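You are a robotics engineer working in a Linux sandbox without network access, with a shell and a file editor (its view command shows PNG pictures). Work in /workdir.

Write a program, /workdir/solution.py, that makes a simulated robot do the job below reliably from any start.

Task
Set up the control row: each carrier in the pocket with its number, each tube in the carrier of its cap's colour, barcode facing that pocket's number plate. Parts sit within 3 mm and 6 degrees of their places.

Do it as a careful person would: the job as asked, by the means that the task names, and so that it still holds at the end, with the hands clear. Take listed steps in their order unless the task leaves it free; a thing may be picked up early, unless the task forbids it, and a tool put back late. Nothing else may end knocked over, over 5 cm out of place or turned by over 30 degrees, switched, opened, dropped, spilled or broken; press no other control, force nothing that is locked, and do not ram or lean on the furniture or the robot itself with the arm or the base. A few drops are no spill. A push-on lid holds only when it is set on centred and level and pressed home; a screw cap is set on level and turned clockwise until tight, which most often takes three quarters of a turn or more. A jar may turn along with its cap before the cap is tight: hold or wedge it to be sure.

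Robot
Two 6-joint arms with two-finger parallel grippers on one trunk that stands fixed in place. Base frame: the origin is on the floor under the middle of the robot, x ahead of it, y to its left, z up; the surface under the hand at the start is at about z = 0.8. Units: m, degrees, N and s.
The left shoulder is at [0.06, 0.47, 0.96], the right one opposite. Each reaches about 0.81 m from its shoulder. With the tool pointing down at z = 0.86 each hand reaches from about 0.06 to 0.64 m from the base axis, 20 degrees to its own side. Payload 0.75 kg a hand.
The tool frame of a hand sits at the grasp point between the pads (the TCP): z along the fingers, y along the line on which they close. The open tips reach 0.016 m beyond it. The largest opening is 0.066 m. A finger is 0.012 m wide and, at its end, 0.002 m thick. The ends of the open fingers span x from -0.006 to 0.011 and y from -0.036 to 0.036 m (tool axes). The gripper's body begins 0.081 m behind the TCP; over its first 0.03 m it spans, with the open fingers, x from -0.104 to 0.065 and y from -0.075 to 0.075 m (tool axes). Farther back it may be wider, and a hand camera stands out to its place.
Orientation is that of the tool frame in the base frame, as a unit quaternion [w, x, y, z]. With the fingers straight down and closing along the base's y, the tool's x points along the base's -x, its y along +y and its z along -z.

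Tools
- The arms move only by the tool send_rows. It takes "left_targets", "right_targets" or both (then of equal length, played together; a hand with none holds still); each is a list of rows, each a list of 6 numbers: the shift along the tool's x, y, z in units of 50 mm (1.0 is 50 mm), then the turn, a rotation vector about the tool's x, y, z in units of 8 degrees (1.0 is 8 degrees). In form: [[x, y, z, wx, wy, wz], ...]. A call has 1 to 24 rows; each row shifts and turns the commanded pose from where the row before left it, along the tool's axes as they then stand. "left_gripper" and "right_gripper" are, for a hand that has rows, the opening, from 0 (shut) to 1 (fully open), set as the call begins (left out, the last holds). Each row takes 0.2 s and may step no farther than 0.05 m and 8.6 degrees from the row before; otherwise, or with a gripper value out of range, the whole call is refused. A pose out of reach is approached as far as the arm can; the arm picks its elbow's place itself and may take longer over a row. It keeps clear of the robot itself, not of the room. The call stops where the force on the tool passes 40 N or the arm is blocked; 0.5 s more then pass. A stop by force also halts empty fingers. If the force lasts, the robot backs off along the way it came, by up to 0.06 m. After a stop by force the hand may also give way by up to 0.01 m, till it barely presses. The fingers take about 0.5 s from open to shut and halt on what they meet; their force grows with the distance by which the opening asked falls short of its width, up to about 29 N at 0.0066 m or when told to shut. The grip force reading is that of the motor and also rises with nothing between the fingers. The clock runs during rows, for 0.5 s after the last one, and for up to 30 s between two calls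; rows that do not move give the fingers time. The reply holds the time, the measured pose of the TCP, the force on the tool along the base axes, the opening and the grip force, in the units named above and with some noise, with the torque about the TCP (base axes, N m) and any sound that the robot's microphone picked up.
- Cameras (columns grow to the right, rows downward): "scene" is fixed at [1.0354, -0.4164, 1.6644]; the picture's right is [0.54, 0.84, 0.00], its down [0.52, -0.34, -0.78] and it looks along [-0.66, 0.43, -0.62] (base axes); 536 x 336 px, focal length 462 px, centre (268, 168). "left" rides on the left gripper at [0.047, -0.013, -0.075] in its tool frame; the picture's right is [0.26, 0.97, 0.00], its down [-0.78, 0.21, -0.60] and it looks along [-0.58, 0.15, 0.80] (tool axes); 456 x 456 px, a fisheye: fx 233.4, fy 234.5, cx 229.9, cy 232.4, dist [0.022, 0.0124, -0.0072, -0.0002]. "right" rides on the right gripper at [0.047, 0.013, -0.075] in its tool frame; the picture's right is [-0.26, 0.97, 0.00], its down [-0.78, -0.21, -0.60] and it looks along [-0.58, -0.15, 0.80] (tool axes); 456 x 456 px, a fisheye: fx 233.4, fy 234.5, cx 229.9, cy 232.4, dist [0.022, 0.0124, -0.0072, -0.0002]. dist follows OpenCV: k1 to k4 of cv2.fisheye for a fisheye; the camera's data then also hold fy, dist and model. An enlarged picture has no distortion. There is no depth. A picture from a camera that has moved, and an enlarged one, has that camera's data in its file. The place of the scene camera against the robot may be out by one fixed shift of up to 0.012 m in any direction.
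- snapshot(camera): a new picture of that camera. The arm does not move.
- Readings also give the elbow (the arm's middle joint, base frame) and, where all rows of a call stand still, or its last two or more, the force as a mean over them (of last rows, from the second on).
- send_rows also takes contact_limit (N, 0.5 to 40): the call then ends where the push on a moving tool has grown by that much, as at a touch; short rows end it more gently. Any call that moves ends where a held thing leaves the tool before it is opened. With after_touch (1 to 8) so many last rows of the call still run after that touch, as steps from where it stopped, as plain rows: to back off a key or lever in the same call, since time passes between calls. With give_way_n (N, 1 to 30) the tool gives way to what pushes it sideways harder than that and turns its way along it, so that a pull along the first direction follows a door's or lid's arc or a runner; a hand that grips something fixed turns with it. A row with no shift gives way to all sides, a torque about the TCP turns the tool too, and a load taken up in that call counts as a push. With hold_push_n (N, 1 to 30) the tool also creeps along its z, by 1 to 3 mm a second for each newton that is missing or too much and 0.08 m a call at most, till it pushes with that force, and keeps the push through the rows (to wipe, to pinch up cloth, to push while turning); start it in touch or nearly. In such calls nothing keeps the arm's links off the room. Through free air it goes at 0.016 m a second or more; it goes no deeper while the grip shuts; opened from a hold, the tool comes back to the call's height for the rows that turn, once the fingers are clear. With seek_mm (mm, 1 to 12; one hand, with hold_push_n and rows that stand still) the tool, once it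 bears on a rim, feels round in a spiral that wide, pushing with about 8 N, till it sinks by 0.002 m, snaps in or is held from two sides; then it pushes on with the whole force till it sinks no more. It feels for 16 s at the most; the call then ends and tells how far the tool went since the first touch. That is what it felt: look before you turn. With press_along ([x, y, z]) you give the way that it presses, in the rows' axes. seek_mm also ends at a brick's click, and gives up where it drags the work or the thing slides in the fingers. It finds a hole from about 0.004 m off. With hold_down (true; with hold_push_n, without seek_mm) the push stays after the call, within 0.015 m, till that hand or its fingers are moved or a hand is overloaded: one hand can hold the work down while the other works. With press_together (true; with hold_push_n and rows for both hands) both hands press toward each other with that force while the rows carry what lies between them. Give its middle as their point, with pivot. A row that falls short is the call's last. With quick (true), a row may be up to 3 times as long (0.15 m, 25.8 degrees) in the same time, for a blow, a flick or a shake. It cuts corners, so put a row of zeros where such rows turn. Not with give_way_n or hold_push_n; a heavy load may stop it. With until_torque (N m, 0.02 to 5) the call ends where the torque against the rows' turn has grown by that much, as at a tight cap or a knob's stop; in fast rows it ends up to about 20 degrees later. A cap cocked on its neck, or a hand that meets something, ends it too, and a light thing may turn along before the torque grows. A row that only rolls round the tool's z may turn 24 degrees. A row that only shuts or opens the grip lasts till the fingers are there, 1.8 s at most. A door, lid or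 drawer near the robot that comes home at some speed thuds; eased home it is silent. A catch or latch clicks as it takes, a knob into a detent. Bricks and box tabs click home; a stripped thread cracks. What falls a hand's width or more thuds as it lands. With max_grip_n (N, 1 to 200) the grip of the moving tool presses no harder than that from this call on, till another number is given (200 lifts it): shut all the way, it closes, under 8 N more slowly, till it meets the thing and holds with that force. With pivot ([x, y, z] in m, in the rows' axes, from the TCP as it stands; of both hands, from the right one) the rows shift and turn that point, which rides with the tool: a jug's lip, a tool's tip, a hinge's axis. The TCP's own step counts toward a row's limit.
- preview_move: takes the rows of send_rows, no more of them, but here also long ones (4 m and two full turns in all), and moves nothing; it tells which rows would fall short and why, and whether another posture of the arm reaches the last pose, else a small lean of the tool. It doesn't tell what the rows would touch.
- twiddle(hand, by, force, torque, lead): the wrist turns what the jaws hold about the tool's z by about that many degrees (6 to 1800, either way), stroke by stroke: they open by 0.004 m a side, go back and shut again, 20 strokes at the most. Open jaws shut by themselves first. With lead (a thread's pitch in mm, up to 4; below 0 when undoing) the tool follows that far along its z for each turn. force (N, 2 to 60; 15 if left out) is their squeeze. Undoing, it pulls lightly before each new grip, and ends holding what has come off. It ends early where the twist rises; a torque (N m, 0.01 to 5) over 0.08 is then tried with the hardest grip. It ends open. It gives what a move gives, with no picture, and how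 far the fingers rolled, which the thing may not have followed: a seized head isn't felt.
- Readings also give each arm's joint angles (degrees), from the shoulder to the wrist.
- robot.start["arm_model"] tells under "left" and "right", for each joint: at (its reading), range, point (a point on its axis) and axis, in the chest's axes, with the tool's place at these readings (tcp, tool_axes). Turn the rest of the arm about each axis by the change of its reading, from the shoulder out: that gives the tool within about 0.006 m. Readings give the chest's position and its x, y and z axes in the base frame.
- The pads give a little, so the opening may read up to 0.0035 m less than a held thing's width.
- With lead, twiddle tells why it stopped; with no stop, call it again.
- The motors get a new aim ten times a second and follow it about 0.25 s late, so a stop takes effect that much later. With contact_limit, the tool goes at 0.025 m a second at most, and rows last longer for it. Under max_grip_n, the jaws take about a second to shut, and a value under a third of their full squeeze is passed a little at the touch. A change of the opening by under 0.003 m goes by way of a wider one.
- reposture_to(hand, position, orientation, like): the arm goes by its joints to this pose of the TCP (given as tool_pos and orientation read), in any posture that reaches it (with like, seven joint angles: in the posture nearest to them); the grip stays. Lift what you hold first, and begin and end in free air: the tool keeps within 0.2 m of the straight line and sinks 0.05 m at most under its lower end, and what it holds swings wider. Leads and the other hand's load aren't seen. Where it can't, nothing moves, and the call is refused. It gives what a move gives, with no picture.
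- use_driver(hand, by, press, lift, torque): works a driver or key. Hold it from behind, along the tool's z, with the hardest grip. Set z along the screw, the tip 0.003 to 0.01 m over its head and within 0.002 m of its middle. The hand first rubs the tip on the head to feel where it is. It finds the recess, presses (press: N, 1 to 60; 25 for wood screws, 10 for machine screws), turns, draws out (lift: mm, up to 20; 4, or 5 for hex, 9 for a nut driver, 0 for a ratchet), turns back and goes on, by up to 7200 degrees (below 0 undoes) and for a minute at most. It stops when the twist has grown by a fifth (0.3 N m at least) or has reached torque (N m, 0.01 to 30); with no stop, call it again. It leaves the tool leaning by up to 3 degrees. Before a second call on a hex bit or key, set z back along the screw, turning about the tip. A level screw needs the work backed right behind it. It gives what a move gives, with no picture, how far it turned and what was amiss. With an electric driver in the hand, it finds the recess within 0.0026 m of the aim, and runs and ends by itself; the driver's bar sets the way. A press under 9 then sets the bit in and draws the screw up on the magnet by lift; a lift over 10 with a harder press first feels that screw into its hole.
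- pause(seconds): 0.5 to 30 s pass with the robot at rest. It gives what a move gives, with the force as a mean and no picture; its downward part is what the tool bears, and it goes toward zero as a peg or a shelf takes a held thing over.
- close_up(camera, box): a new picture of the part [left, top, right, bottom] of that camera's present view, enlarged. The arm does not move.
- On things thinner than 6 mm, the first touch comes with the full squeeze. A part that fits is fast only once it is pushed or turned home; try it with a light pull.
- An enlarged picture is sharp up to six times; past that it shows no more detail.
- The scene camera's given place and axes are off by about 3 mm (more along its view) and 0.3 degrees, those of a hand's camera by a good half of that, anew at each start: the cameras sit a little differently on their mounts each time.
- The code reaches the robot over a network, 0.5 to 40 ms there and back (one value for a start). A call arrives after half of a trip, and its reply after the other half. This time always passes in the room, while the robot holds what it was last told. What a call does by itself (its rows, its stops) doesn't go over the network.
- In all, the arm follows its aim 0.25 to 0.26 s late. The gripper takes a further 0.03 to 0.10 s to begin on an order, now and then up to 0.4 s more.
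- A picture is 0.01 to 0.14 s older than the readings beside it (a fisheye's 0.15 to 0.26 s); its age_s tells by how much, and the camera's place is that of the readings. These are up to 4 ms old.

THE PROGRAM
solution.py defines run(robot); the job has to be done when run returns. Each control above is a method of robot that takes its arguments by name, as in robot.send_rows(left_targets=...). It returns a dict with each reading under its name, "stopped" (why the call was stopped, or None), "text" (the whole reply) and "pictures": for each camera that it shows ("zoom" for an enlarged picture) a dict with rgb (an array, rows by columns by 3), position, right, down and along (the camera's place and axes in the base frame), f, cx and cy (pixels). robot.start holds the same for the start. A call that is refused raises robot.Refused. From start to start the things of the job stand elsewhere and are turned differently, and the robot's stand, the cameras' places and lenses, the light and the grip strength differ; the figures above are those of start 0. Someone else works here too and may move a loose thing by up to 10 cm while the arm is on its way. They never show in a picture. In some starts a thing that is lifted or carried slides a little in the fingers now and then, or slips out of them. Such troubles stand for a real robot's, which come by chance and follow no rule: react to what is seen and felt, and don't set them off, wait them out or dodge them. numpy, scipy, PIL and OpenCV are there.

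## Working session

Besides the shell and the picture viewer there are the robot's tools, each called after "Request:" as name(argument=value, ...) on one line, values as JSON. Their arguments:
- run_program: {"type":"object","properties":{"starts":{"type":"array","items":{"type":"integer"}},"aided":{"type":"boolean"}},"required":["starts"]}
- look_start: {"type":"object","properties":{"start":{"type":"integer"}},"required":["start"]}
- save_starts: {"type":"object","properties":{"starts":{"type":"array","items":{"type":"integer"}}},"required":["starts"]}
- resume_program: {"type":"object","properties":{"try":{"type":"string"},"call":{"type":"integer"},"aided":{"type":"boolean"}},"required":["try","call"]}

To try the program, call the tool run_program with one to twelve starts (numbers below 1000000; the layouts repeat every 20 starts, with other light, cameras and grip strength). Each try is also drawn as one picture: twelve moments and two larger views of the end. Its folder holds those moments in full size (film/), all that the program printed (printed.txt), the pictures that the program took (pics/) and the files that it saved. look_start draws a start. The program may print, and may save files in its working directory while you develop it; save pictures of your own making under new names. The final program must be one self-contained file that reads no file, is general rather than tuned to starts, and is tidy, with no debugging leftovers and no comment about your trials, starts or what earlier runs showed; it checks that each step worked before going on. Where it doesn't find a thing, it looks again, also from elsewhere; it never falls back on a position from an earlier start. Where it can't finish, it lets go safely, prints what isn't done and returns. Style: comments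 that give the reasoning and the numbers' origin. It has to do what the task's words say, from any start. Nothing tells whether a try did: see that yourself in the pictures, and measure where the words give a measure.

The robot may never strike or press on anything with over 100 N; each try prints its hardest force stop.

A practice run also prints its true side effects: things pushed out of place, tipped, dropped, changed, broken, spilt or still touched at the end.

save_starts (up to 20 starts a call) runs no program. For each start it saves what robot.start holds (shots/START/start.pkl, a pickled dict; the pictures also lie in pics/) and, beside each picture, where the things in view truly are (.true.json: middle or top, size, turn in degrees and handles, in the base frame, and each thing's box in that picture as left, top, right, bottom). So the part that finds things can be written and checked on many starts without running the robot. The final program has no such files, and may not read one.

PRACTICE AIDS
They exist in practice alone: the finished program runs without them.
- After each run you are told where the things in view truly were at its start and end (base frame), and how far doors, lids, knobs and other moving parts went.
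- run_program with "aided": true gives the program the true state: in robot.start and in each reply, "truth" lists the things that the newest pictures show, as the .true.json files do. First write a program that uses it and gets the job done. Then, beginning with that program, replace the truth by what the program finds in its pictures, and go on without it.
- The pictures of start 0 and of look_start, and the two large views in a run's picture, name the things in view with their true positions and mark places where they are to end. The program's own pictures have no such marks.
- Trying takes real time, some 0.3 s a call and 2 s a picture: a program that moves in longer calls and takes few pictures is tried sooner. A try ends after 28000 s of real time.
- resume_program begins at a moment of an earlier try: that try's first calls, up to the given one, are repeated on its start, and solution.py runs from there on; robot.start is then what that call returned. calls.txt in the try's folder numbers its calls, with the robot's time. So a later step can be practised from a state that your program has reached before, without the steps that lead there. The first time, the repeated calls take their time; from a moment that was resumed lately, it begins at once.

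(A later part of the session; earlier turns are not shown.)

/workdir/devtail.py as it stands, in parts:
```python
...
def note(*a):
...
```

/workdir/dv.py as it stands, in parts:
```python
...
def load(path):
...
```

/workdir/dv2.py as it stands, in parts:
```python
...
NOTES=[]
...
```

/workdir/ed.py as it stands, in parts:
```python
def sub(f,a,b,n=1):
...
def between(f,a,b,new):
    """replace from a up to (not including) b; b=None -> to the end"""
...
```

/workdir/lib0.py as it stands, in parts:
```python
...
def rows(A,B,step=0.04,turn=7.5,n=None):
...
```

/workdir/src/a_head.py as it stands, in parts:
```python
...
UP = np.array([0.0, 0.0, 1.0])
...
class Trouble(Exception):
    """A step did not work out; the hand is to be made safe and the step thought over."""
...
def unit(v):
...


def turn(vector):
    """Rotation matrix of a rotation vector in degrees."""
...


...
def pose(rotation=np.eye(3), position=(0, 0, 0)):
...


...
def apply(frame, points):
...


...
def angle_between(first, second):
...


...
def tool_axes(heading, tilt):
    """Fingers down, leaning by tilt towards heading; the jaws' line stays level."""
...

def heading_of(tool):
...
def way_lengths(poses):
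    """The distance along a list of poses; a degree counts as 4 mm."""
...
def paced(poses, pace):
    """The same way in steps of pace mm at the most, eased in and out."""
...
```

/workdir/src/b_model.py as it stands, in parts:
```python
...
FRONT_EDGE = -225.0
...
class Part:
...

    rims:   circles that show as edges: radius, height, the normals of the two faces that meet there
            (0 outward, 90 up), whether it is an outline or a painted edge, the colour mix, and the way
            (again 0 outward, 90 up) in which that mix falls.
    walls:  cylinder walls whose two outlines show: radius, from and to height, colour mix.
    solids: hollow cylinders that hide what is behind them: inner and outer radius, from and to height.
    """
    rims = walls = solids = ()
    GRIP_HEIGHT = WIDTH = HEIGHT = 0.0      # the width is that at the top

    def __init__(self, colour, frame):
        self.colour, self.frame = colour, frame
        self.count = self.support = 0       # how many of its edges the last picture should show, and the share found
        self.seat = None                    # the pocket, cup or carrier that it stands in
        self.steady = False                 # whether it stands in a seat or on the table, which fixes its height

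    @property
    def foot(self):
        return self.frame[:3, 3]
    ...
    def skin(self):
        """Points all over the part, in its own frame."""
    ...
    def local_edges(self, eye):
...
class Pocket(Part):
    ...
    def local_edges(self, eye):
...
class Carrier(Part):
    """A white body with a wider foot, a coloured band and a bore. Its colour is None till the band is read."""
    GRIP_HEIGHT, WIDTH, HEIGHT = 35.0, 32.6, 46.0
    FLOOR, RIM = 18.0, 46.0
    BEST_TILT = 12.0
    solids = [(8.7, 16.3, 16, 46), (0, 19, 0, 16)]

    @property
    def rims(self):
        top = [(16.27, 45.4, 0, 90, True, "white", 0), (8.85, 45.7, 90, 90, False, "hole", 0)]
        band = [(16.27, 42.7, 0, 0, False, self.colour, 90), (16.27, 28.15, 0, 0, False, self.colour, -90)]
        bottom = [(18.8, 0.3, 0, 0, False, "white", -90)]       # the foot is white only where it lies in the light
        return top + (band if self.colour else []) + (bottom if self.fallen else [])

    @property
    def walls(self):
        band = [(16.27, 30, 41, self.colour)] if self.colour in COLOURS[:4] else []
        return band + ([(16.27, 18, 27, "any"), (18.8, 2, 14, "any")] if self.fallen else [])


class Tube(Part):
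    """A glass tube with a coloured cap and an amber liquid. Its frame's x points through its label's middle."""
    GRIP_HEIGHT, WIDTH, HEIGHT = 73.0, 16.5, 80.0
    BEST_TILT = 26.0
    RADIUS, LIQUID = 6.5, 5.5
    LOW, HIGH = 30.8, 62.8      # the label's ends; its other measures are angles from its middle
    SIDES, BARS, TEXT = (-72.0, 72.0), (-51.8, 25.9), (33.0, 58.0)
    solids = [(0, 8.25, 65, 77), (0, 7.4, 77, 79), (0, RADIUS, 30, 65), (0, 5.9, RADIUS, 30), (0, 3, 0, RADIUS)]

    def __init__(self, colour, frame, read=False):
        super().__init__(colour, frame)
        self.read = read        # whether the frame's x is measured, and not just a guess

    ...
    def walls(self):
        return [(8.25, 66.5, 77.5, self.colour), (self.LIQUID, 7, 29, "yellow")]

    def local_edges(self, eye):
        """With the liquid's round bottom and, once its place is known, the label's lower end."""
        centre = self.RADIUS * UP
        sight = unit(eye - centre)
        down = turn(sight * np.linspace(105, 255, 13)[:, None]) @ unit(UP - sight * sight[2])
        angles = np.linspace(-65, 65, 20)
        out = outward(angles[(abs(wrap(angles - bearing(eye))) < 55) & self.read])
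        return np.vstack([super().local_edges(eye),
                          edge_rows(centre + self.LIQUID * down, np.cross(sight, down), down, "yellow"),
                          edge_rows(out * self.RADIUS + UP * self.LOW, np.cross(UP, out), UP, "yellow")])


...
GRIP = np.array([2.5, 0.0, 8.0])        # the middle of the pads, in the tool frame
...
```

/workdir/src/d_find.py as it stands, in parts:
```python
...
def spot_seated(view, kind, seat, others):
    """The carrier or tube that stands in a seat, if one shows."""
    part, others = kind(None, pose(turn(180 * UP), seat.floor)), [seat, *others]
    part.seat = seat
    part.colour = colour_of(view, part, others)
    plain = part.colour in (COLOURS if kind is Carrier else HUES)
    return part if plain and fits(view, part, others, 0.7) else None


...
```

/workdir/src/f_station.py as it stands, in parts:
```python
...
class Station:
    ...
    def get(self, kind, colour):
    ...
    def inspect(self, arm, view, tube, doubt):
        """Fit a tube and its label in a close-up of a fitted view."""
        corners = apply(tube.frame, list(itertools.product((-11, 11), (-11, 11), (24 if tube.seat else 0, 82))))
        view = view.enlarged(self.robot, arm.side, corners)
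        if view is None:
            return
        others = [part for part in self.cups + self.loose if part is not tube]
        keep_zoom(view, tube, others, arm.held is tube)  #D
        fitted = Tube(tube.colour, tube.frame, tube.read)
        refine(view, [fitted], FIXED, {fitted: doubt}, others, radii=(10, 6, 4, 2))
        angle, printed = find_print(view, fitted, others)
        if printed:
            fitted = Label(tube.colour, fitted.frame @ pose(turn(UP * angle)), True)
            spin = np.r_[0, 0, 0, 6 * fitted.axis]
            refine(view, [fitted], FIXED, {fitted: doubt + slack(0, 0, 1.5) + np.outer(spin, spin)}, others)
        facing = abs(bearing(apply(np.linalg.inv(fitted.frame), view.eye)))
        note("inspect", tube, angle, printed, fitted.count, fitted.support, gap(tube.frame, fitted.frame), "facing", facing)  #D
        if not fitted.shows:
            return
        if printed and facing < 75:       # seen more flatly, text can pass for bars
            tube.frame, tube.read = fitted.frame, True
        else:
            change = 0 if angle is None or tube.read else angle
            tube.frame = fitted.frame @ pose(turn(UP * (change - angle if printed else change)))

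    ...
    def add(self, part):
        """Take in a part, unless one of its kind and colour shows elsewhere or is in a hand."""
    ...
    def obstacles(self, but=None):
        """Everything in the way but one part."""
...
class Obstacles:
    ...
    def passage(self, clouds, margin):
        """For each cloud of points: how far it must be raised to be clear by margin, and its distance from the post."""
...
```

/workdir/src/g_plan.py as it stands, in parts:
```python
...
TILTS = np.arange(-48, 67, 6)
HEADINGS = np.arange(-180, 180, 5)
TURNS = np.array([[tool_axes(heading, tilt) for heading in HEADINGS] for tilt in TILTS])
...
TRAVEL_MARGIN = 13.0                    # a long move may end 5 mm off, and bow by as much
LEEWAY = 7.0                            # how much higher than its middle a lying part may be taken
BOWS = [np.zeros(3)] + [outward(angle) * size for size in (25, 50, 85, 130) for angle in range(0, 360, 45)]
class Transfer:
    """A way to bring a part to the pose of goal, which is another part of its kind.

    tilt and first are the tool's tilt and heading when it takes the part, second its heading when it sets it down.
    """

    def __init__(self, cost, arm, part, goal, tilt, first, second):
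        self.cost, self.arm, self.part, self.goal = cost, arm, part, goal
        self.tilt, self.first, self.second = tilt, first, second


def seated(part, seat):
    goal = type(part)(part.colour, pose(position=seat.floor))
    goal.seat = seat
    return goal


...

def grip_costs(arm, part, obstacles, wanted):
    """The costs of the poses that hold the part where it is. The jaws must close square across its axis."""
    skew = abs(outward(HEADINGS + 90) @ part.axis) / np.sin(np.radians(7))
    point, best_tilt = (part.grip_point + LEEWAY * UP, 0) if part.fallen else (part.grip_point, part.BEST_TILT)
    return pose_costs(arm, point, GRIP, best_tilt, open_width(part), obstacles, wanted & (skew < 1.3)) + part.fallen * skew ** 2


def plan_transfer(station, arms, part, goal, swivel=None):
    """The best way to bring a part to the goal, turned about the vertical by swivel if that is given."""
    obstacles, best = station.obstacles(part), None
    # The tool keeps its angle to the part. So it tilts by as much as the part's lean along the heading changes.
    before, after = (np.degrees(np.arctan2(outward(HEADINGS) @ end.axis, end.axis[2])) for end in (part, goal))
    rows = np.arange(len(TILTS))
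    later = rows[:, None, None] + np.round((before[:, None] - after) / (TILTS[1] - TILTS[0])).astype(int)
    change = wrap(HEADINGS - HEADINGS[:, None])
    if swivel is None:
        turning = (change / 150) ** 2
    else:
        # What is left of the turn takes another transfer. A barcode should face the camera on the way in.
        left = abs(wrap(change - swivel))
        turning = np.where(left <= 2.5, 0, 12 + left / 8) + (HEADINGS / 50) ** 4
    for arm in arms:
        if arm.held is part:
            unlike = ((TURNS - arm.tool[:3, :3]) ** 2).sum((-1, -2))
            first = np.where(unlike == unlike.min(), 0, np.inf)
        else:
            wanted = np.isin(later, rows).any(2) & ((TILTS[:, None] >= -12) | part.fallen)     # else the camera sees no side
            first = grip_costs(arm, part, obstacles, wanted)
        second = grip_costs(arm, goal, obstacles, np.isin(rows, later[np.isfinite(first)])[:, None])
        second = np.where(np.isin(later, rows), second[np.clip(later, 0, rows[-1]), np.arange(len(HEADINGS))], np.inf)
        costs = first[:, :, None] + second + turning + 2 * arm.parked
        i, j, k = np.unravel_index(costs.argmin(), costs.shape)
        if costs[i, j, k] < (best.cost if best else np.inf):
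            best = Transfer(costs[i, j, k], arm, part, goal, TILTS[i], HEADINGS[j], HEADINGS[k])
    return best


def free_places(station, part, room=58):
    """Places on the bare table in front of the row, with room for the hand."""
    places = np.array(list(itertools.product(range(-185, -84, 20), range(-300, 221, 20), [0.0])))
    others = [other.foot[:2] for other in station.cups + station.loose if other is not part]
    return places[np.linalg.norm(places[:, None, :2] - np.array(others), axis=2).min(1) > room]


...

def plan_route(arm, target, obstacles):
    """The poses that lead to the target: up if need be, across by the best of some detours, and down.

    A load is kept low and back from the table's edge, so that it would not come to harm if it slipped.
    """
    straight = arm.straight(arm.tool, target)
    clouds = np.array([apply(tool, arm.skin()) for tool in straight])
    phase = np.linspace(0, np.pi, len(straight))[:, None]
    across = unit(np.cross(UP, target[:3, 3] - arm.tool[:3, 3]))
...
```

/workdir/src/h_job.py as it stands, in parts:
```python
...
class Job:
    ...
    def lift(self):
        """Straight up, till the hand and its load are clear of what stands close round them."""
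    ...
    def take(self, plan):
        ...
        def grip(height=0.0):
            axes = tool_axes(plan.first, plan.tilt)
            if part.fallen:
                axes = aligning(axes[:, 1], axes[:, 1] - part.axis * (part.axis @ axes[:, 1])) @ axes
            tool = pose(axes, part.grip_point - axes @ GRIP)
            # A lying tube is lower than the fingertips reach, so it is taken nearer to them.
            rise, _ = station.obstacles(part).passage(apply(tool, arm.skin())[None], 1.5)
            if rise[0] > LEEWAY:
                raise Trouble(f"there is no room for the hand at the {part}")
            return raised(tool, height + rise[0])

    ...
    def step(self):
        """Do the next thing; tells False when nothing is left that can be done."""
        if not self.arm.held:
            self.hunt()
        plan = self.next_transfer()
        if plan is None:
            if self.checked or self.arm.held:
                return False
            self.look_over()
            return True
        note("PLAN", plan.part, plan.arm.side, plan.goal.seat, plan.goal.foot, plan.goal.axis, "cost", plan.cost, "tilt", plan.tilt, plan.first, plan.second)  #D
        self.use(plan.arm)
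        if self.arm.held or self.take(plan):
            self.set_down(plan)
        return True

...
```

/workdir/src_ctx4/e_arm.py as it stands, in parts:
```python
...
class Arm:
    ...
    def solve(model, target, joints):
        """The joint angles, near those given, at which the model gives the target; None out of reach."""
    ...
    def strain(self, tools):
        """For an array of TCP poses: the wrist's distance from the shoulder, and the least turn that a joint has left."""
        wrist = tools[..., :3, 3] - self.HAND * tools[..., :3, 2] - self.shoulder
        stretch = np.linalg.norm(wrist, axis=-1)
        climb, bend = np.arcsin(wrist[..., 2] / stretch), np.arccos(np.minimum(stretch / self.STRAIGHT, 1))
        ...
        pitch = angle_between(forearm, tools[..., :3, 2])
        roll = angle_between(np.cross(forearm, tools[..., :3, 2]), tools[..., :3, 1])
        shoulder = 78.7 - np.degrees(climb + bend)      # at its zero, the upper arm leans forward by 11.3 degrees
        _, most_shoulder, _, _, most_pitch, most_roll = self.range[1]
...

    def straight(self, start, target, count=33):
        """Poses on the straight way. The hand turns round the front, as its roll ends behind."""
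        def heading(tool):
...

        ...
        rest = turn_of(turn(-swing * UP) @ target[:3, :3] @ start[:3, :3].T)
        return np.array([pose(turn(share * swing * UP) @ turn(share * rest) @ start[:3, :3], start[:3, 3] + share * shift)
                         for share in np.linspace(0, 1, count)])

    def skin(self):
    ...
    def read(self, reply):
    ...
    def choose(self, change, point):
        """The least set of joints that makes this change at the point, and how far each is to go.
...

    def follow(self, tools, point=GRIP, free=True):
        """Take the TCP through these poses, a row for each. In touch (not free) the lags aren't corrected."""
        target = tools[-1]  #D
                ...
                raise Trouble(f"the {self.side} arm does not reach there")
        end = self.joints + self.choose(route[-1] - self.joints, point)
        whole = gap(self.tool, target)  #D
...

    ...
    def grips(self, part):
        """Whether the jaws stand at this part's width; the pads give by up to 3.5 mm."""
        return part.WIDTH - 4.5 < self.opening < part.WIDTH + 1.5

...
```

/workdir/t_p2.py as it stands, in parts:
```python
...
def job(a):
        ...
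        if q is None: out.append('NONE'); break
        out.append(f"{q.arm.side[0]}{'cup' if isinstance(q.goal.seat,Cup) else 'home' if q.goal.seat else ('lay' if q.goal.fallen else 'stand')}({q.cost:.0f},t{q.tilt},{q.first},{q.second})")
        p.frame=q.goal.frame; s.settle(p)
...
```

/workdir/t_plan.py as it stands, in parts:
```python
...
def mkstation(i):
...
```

View /workdir/v/a.png

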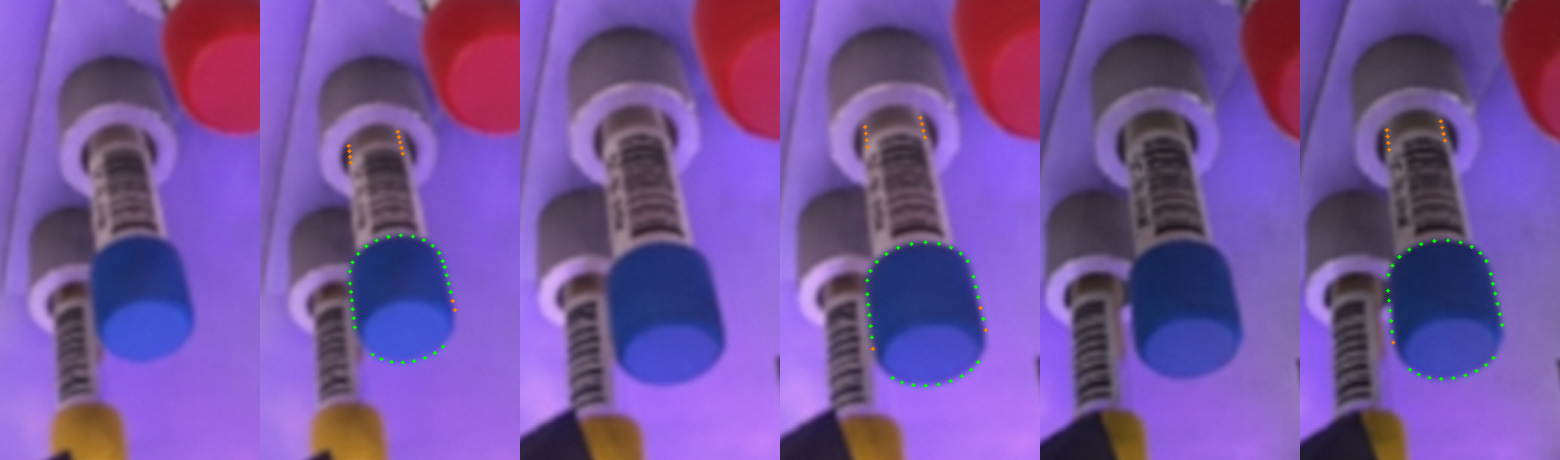

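```bash
cd /workdir; python3 - <<'E'
from ed import *
sub('b_model.py','''        return [(8.25, 66.5, 77.5, self.colour), (self.LIQUID, 7, 29, "yellow")]
''','''        liquid = [] if self.seat else [(self.LIQUID, 7, 29, "yellow")]      # a seat shades it
        return [(8.25, 66.5, 77.5, self.colour), *liquid]
''')
sub('b_model.py','''        centre = self.RADIUS * UP
        sight = unit(eye - centre)
''','''        if self.seat:
            return super().local_edges(eye)
        centre = self.RADIUS * UP
        sight = unit(eye - centre)
''')
sub('b_model.py','''    def __init__(self, colour, frame):
        self.colour, self.frame = colour, frame
        self.count = self.support = 0       # how many of its edges the last picture should show, and the share found
        self.seat = None                    # the pocket, cup or carrier that it stands in
''','''    def __init__(self, colour, frame, seat=None):
        self.colour, self.frame = colour, frame
        self.count = self.support = 0       # how many of its edges the last picture should show, and the share found
        self.seat = seat                    # the pocket, cup or carrier that it stands in
''')
sub('b_model.py','''    def __init__(self, colour, frame, read=False):
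        super().__init__(colour, frame)
''','''    def __init__(self, colour, frame, seat=None, read=False):
        super().__init__(colour, frame, seat)
''')
sub('f_station.py','Tube(tube.colour, tube.frame, tube.read)','Tube(tube.colour, tube.frame, tube.seat, tube.read)')
sub('f_station.py','pose(turn(UP * angle)), True)','pose(turn(UP * angle)), tube.seat, True)')
sub('d_find.py','''    part, others = kind(None, pose(turn(180 * UP), seat.floor)), [seat, *others]
    part.seat = seat
''','''    part, others = kind(None, pose(turn(180 * UP), seat.floor), seat), [seat, *others]
''')
sub('g_plan.py','''    goal = type(part)(part.colour, pose(position=seat.floor))
    goal.seat = seat
    return goal
''','''    return type(part)(part.colour, pose(position=seat.floor), seat)
''')
# other grips
sub('b_model.py','''    GRIP_HEIGHT = WIDTH = HEIGHT = 0.0      # the width is that at the top
''','''    GRIP_HEIGHT = WIDTH = HEIGHT = 0.0      # the width is that at the top
    SPARE_GRIPS = ()                        # other heights to take it at when it has fallen
''')
sub('b_model.py','''    GRIP_HEIGHT, WIDTH, HEIGHT = 35.0, 32.6, 46.0
''','''    GRIP_HEIGHT, WIDTH, HEIGHT, WAIST = 35.0, 32.6, 46.0, 32.6
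''')
sub('b_model.py','''    GRIP_HEIGHT, WIDTH, HEIGHT = 73.0, 16.5, 80.0
''','''    GRIP_HEIGHT, WIDTH, HEIGHT, WAIST = 73.0, 16.5, 80.0, 13.0
    SPARE_GRIPS = (50.0, 32.0, 14.0)
''')
sub('e_arm.py','return part.WIDTH - 4.5 < self.opening','return part.WAIST - 4.5 < self.opening')
sub('g_plan.py','''    tilt and first are the tool's tilt and heading when it takes the part, second its heading when it sets it down.
    """

    def __init__(self, cost, arm, part, goal, tilt, first, second):
        self.cost, self.arm, self.part, self.goal = cost, arm, part, goal
        self.tilt, self.first, self.second = tilt, first, second
''','''    It is gripped at height along its axis, with the tool at this tilt and at the heading first. It is set down at
    the heading second.
    """

    def __init__(self, cost, arm, part, goal, height, tilt, first, second):
        self.cost, self.arm, self.part, self.goal = cost, arm, part, goal
        self.height, self.tilt, self.first, self.second = height, tilt, first, second
''')
sub('g_plan.py','def grip_costs(arm, part, obstacles, wanted):','def grip_costs(arm, part, height, obstacles, wanted):')
sub('g_plan.py','''    point, best_tilt = (part.grip_point + LEEWAY * UP, 0) if part.fallen else (part.grip_point, part.BEST_TILT)
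''','''    point, best_tilt = part.foot + height * part.axis + part.fallen * LEEWAY * UP, 0 if part.fallen else part.BEST_TILT
''')
between('g_plan.py','''    for arm in arms:
        if arm.held is part:''','def free_places(','''    for height, arm in itertools.product((part.GRIP_HEIGHT, *(part.SPARE_GRIPS if part.fallen else ())), arms):
        if best and best.height != height:
            break
        if arm.held is part:
            unlike = ((TURNS - arm.tool[:3, :3]) ** 2).sum((-1, -2))
            first, height = np.where(unlike == unlike.min(), 0, np.inf), (apply(arm.tool, GRIP) - part.foot) @ part.axis
        else:
            wanted = np.isin(later, rows).any(2) & ((TILTS[:, None] >= -12) | part.fallen)     # else the camera sees no side
            first = grip_costs(arm, part, height, obstacles, wanted)
        second = grip_costs(arm, goal, height, obstacles, np.isin(rows, later[np.isfinite(first)])[:, None])
        second = np.where(np.isin(later, rows), second[np.clip(later, 0, rows[-1]), np.arange(len(HEADINGS))], np.inf)
        costs = first[:, :, None] + second + turning + 2 * arm.parked + abs(height - part.GRIP_HEIGHT) / 5
        i, j, k = np.unravel_index(costs.argmin(), costs.shape)
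        if costs[i, j, k] < (best.cost if best else np.inf):
            best = Transfer(costs[i, j, k], arm, part, goal, height, TILTS[i], HEADINGS[j], HEADINGS[k])
    return best


''')
sub('h_job.py','tool = pose(axes, part.grip_point - axes @ GRIP)','tool = pose(axes, part.foot + plan.height * part.axis - axes @ GRIP)')
sub('h_job.py','"cost", plan.cost,','"cost", plan.cost, "h", plan.height,')
# strain: both rolls
sub('e_arm.py','''        roll = angle_between(np.cross(forearm, tools[..., :3, 2]), tools[..., :3, 1])
''','''        hinge = np.cross(forearm, tools[..., :3, 2])
        roll = np.maximum(angle_between(hinge, np.cross(UP, wrist)), angle_between(hinge, tools[..., :3, 1]))
''')
sub('e_arm.py','''    def straight(self, start, target, count=33):
        """Poses on the straight way. The hand turns round the front, as its roll ends behind."""''','''    def straight(self, start, target, nod=0.0):
        """Poses on the straight way, tilted back by nod in its middle. The hand turns round the front, as its roll ends behind."""''')
sub('e_arm.py','''        return np.array([pose(turn(share * swing * UP) @ turn(share * rest) @ start[:3, :3], start[:3, 3] + share * shift)
                         for share in np.linspace(0, 1, count)])
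''','''        shares = np.linspace(0, 1, 33)[:, None]
        rotations = turn(shares * swing * UP) @ turn(shares * rest) @ start[:3, :3] @ turn(np.sin(np.pi * shares) * [0, nod, 0])
        return np.array([pose(rotation, start[:3, 3] + share * shift) for rotation, share in zip(rotations, shares)])
''')
between('g_plan.py','def plan_route(',None,'''def best_detour(arm, straight, obstacles):
    """The cost and the poses of the best way that is bowed sideways from this one, and raised over what is in it.

    A load is kept low and back from the table's edge, so that it would not come to harm if it slipped.
    """
    clouds = np.array([apply(tool, arm.skin()) for tool in straight])
    phase = np.linspace(0, np.pi, len(straight))[:, None]
    across = unit(np.cross(UP, straight[-1, :3, 3] - straight[0, :3, 3]))
    best, least = None, np.inf
    for bow, wave in itertools.product(BOWS, (0, -25, 25)):
        detour = np.sin(phase) ** 0.8 * bow + np.sin(2 * phase) * wave * across
        way = straight.copy()
        way[:, :3, 3] += detour
        lengths = way_lengths(way)
        if lengths[-1] >= least:
            continue
        rise, post = obstacles.passage(clouds + detour[:, None], TRAVEL_MARGIN)
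        level = (way[:, 2, 3] + rise - abs(lengths - lengths[:, None])).max(1)      # slopes of 45 degrees
        level = np.minimum(np.maximum.accumulate(level), np.maximum.accumulate(level[::-1])[::-1])      # one hump
        lift, way[:, 2, 3] = level - way[:, 2, 3], level
        stretch, spare = arm.strain(way)
        cost = (way_lengths(way)[-1] + lift[0] + lift[-1] + 2 * (np.maximum(18 - post, 0) ** 2).mean()
                + 40 * (np.maximum(stretch - arm.REACH, 0) + np.maximum(6 - spare, 0)).max())
        if arm.held:
            cost += 3 * lift.mean() + 2 * np.maximum(FRONT_EDGE + 70 - way[:, 0, 3], 0).mean()
        if cost < least and post.min() > min(6, post[0], post[-1]) - 0.5 and post[-1] > 2:
            best, least = way, cost
    return least, best


def plan_route(arm, target, obstacles):
    """The poses that lead to the target: up if need be, across, and down.

    Where the wrist would run into an end of its turn on the way, the hand nods to pass round that.
    """
    for nod in (0, 20, -20, 40, 60):
        cost, way = best_detour(arm, arm.straight(arm.tool, target, nod), obstacles)
        if way is not None:
            up, down = np.array([arm.tool, way[0]]), np.array([way[-1], target])
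            tools = [tool for leg in (up, way, down) if leg is way or way_lengths(leg)[-1] > 0.5 for tool in paced(leg, arm.PACE)]
            note("route", arm.side, arm.tool[:3, 3], target[:3, 3], "nod", nod, "top", way[:, 2, 3].max(), "cost", cost)  #D
            if arm.joint_route(tools) is not None:
                return tools
    arm.failures.append(target)
    raise Trouble(f"the {arm.side} arm finds no way there")
''')
between('e_arm.py','''    def follow(self, tools, point=GRIP, free=True):''','''        end = self.joints + self.choose(''','''    def joint_route(self, tools):
        """The joints' angles from here through these poses; None if a joint would reach its end or whirl round."""
        route = [self.joints]
        for tool in tools:
            joints = self.solve(self.predict, tool, route[-1])
            if joints is None or abs(joints - route[-1]).max() > 45 or (joints < self.range[0] + 2).any() or (joints > self.range[1] - 2).any():
                return None
            route.append(joints)
        return np.array(route)

    def follow(self, tools, point=GRIP, free=True):
        """Take the TCP through these poses, a row for each. In touch (not free) the lags aren't corrected."""
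        target = tools[-1]  #D
        route = self.joint_route(tools)
        if route is None:
            raise Trouble(f"the {self.side} arm does not reach there")
''')
E
cat > /tmp/a.py <<'E'
exec(open('/workdir/t_plan.py').read().split("if __name__")[0])
j,s=mkstation(19); a=s.arms[1]
a.joints=np.array([52.4, 6.2, 132.7, -129.1, 27.4, 138.8]); print(a.strain(a.tool[None]), heading_of(a.tool), a.tool[:3,3])
t=pose(tool_axes(80,54),a.tool[:3,3]+[3,-2,-3]); print(a.strain(t[None]))
w=plan_route(a,t,s.obstacles()); print(NOTES[-3:]); print(a.joint_route(w).round())
for q in ([50,10,90,30,60,-80],[50,10,90,-100,40,120],[20,10,100,150,40,-60]):
    a.joints=np.array(q,float); print(q,a.strain(a.tool[None]))
E
python3 /tmp/a.py; export OMP_NUM_THREADS=1 OPENBLAS_NUM_THREADS=1; sed -i 's/({q.cost:.0f},t/({q.cost:.0f},h{q.height:.0f},t/' t_p2.py; time python3 t_p2.py t 10 | grep -E 'NONE|h[1-5]'
```

```text
(array([295.98]), array([11.85])) 31.096229720602707 [-165.06  -77.4   130.4 ]
(array([351.12]), array([26.74]))
[('route', 'right', array([-165.06,  -77.4 ,  130.4 ]), array([-162.06,  -79.4 ,  127.4 ]), 'nod', 0, 'top', np.float64(130.39962474016852), 'cost', np.float64(553.2510144273726)), ('route', 'right', array([-165.06,  -77.4 ,  130.4 ]), array([-162.06,  -79.4 ,  127.4 ]), 'nod', 20, 'top', np.float64(130.39962474016852), 'cost', np.float64(415.2896057391238))]
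[[  52.    6.  133. -129.   27.  139.]
 [  55.    5.  132. -123.   26.  134.]
 [  57.    4.  132. -116.   24.  127.]
 [  59.    3.  131. -106.   22.  118.]
 [  61.    2.  130.  -91.   19.  102.]
 [  63.    2.  128.  -69.   18.   80.]
 [  63.    3.  124.  -46.   19.   54.]
 [  63.    6.  118.  -24.   20.   29.]
 [  59.    9.  114.   -4.   20.    2.]
 [  54.   10.  113.   22.   18.  -31.]
 [  48.   10.  116.   50.   20.  -66.]
 [  42.    9.  118.   67.   24.  -88.]
 [  37.    9.  120.   74.   29. -100.]
 [  33.   10.  121.   78.   34. -107.]
 [  30.   10.  121.   79.   38. -111.]
 [  26.   11.  120.   79.   42. -114.]]
[50, 10, 90, 30, 60, -80] (array([468.31]), array([45.42]))
[50, 10, 90, -100, 40, 120] (array([468.09]), array([24.99]))
[20, 10, 100, 150, 40, -60] (array([432.68]), array([24.57]))
0 green tube [-108.  -83.] 113 8s rhome(17,h50,t-24,105,70)
0 blue tube [ -85. -124.] 84 5s rhome(14,h50,t-24,85,65)
0 yellow tube [-50.  64.] 6 6s lhome(19,h50,t-24,0,-30)
8 blue tube [-62.  79.] -25 14s llay(27,h50,t6,-25,-120) lhome(11,h73,t-24,-120,-30)
8 red tube [-90. -67.] 62 6s rhome(20,h50,t-24,65,30)
16 red tube [-100.  120.] -80 5s lhome(17,h50,t-24,-80,-55)
16 green tube [ -31. -128.] 112 7s NONE
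16 blue tube [-63. -56.] -80 6s NONE
16 blue tube [-80. -58.] -86 13s rlay(42,h32,t24,85,30) lhome(13,h73,t-24,-150,-70)
real	2m0.406s
user	3m51.350s
sys	0m0.326s
```

```bash
cd /workdir; cat moves.py; cat > /tmp/a.py <<'E'
import pickle,glob,numpy as np
for f in sorted(glob.glob('/workdir/runs/*/log.pkl')):
    L=pickle.load(open(f,'rb'))
    if 'truth' not in L[0][2]: continue
    last={}; touched=set(); hand={}
    for i,(c,kw,r) in enumerate(L):
        for h in('left','right'):
            if h+'_tool_pos' in r: hand[h]=np.array(r[h+'_tool_pos'])*1000
        for t in r.get('truth',[]):
            n=t['name']
            if 'banded' not in n and 'control' not in n: continue
            p=np.array(t['centre'])*1000
            if any(kw.get(h+'_gripper')==0 and np.linalg.norm((hand[h]-p)[:2])<25 for h in hand): touched.add(n)
            if n in last and n not in touched and np.linalg.norm(p-last[n][1])>6:
                k=last[n][0]; hs=[np.round(np.array(L[m][2].get(h+'_tool_pos',[9,9,9]))*1000-last[n][1]) for m in (k,i) for h in('left','right')]
                print(f.split('/')[-2],n,'calls',k,i,'by',(p-last[n][1]).round(),'tilt',t['tilt'],'touched',len(touched),'hand-rel',min(hs[:2],key=np.linalg.norm),min(hs[2:],key=np.linalg.norm))
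            last[n]=(i,p)
E
python3 /tmp/a.py
```

```text
"""python3 moves.py RUN : when did things move that were not in the hand"""
import pickle,sys,glob,numpy as np,re
for d in sorted(glob.glob(f'/workdir/runs/{sys.argv[1]}*')):
    L=pickle.load(open(d+'/log.pkl','rb')); N=[l.split() for l in open(d+'/notes.txt')]
    plans=[(int(n[0]),n[2]+' '+n[3]) for n in N if len(n)>3 and n[1]=='PLAN']
    last={}
    for i,(n,kw,r) in enumerate(L):
        for t in r.get('truth',[]):
            if 'banded' not in t['name'] and 'control' not in t['name']: continue
            name=t['name'].split()[0]+' '+t['name'].split()[-1]; c=np.array(t['centre'])*1000
            cur=[p for k,p in plans if k<i]
            if name in last and np.linalg.norm(c-last[name][1])>2.5 and not any(p==name for k,p in plans if k<i and (k>=last[name][0] or p==cur[-1] or k==max([kk for kk,_ in plans if kk<=last[name][0]],default=-1))):
                print(d.split('/')[-1],name,'calls',last[name][0],i,'by',c-last[name][1],'tilt',t['tilt'],'during',cur[-1:])
            last[name]=(i,c)
016_start2 grey banded carrier calls 16 17 by [-54.  25.   0.] tilt 0 touched 0 hand-rel [ -93. -124.  140.] [-0.  6. 60.]
018_start8 green banded carrier calls 65 66 by [-22. -60.   0.] tilt 0 touched 2 hand-rel [ 145. -214.   61.] [-3. -2. 69.]
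```

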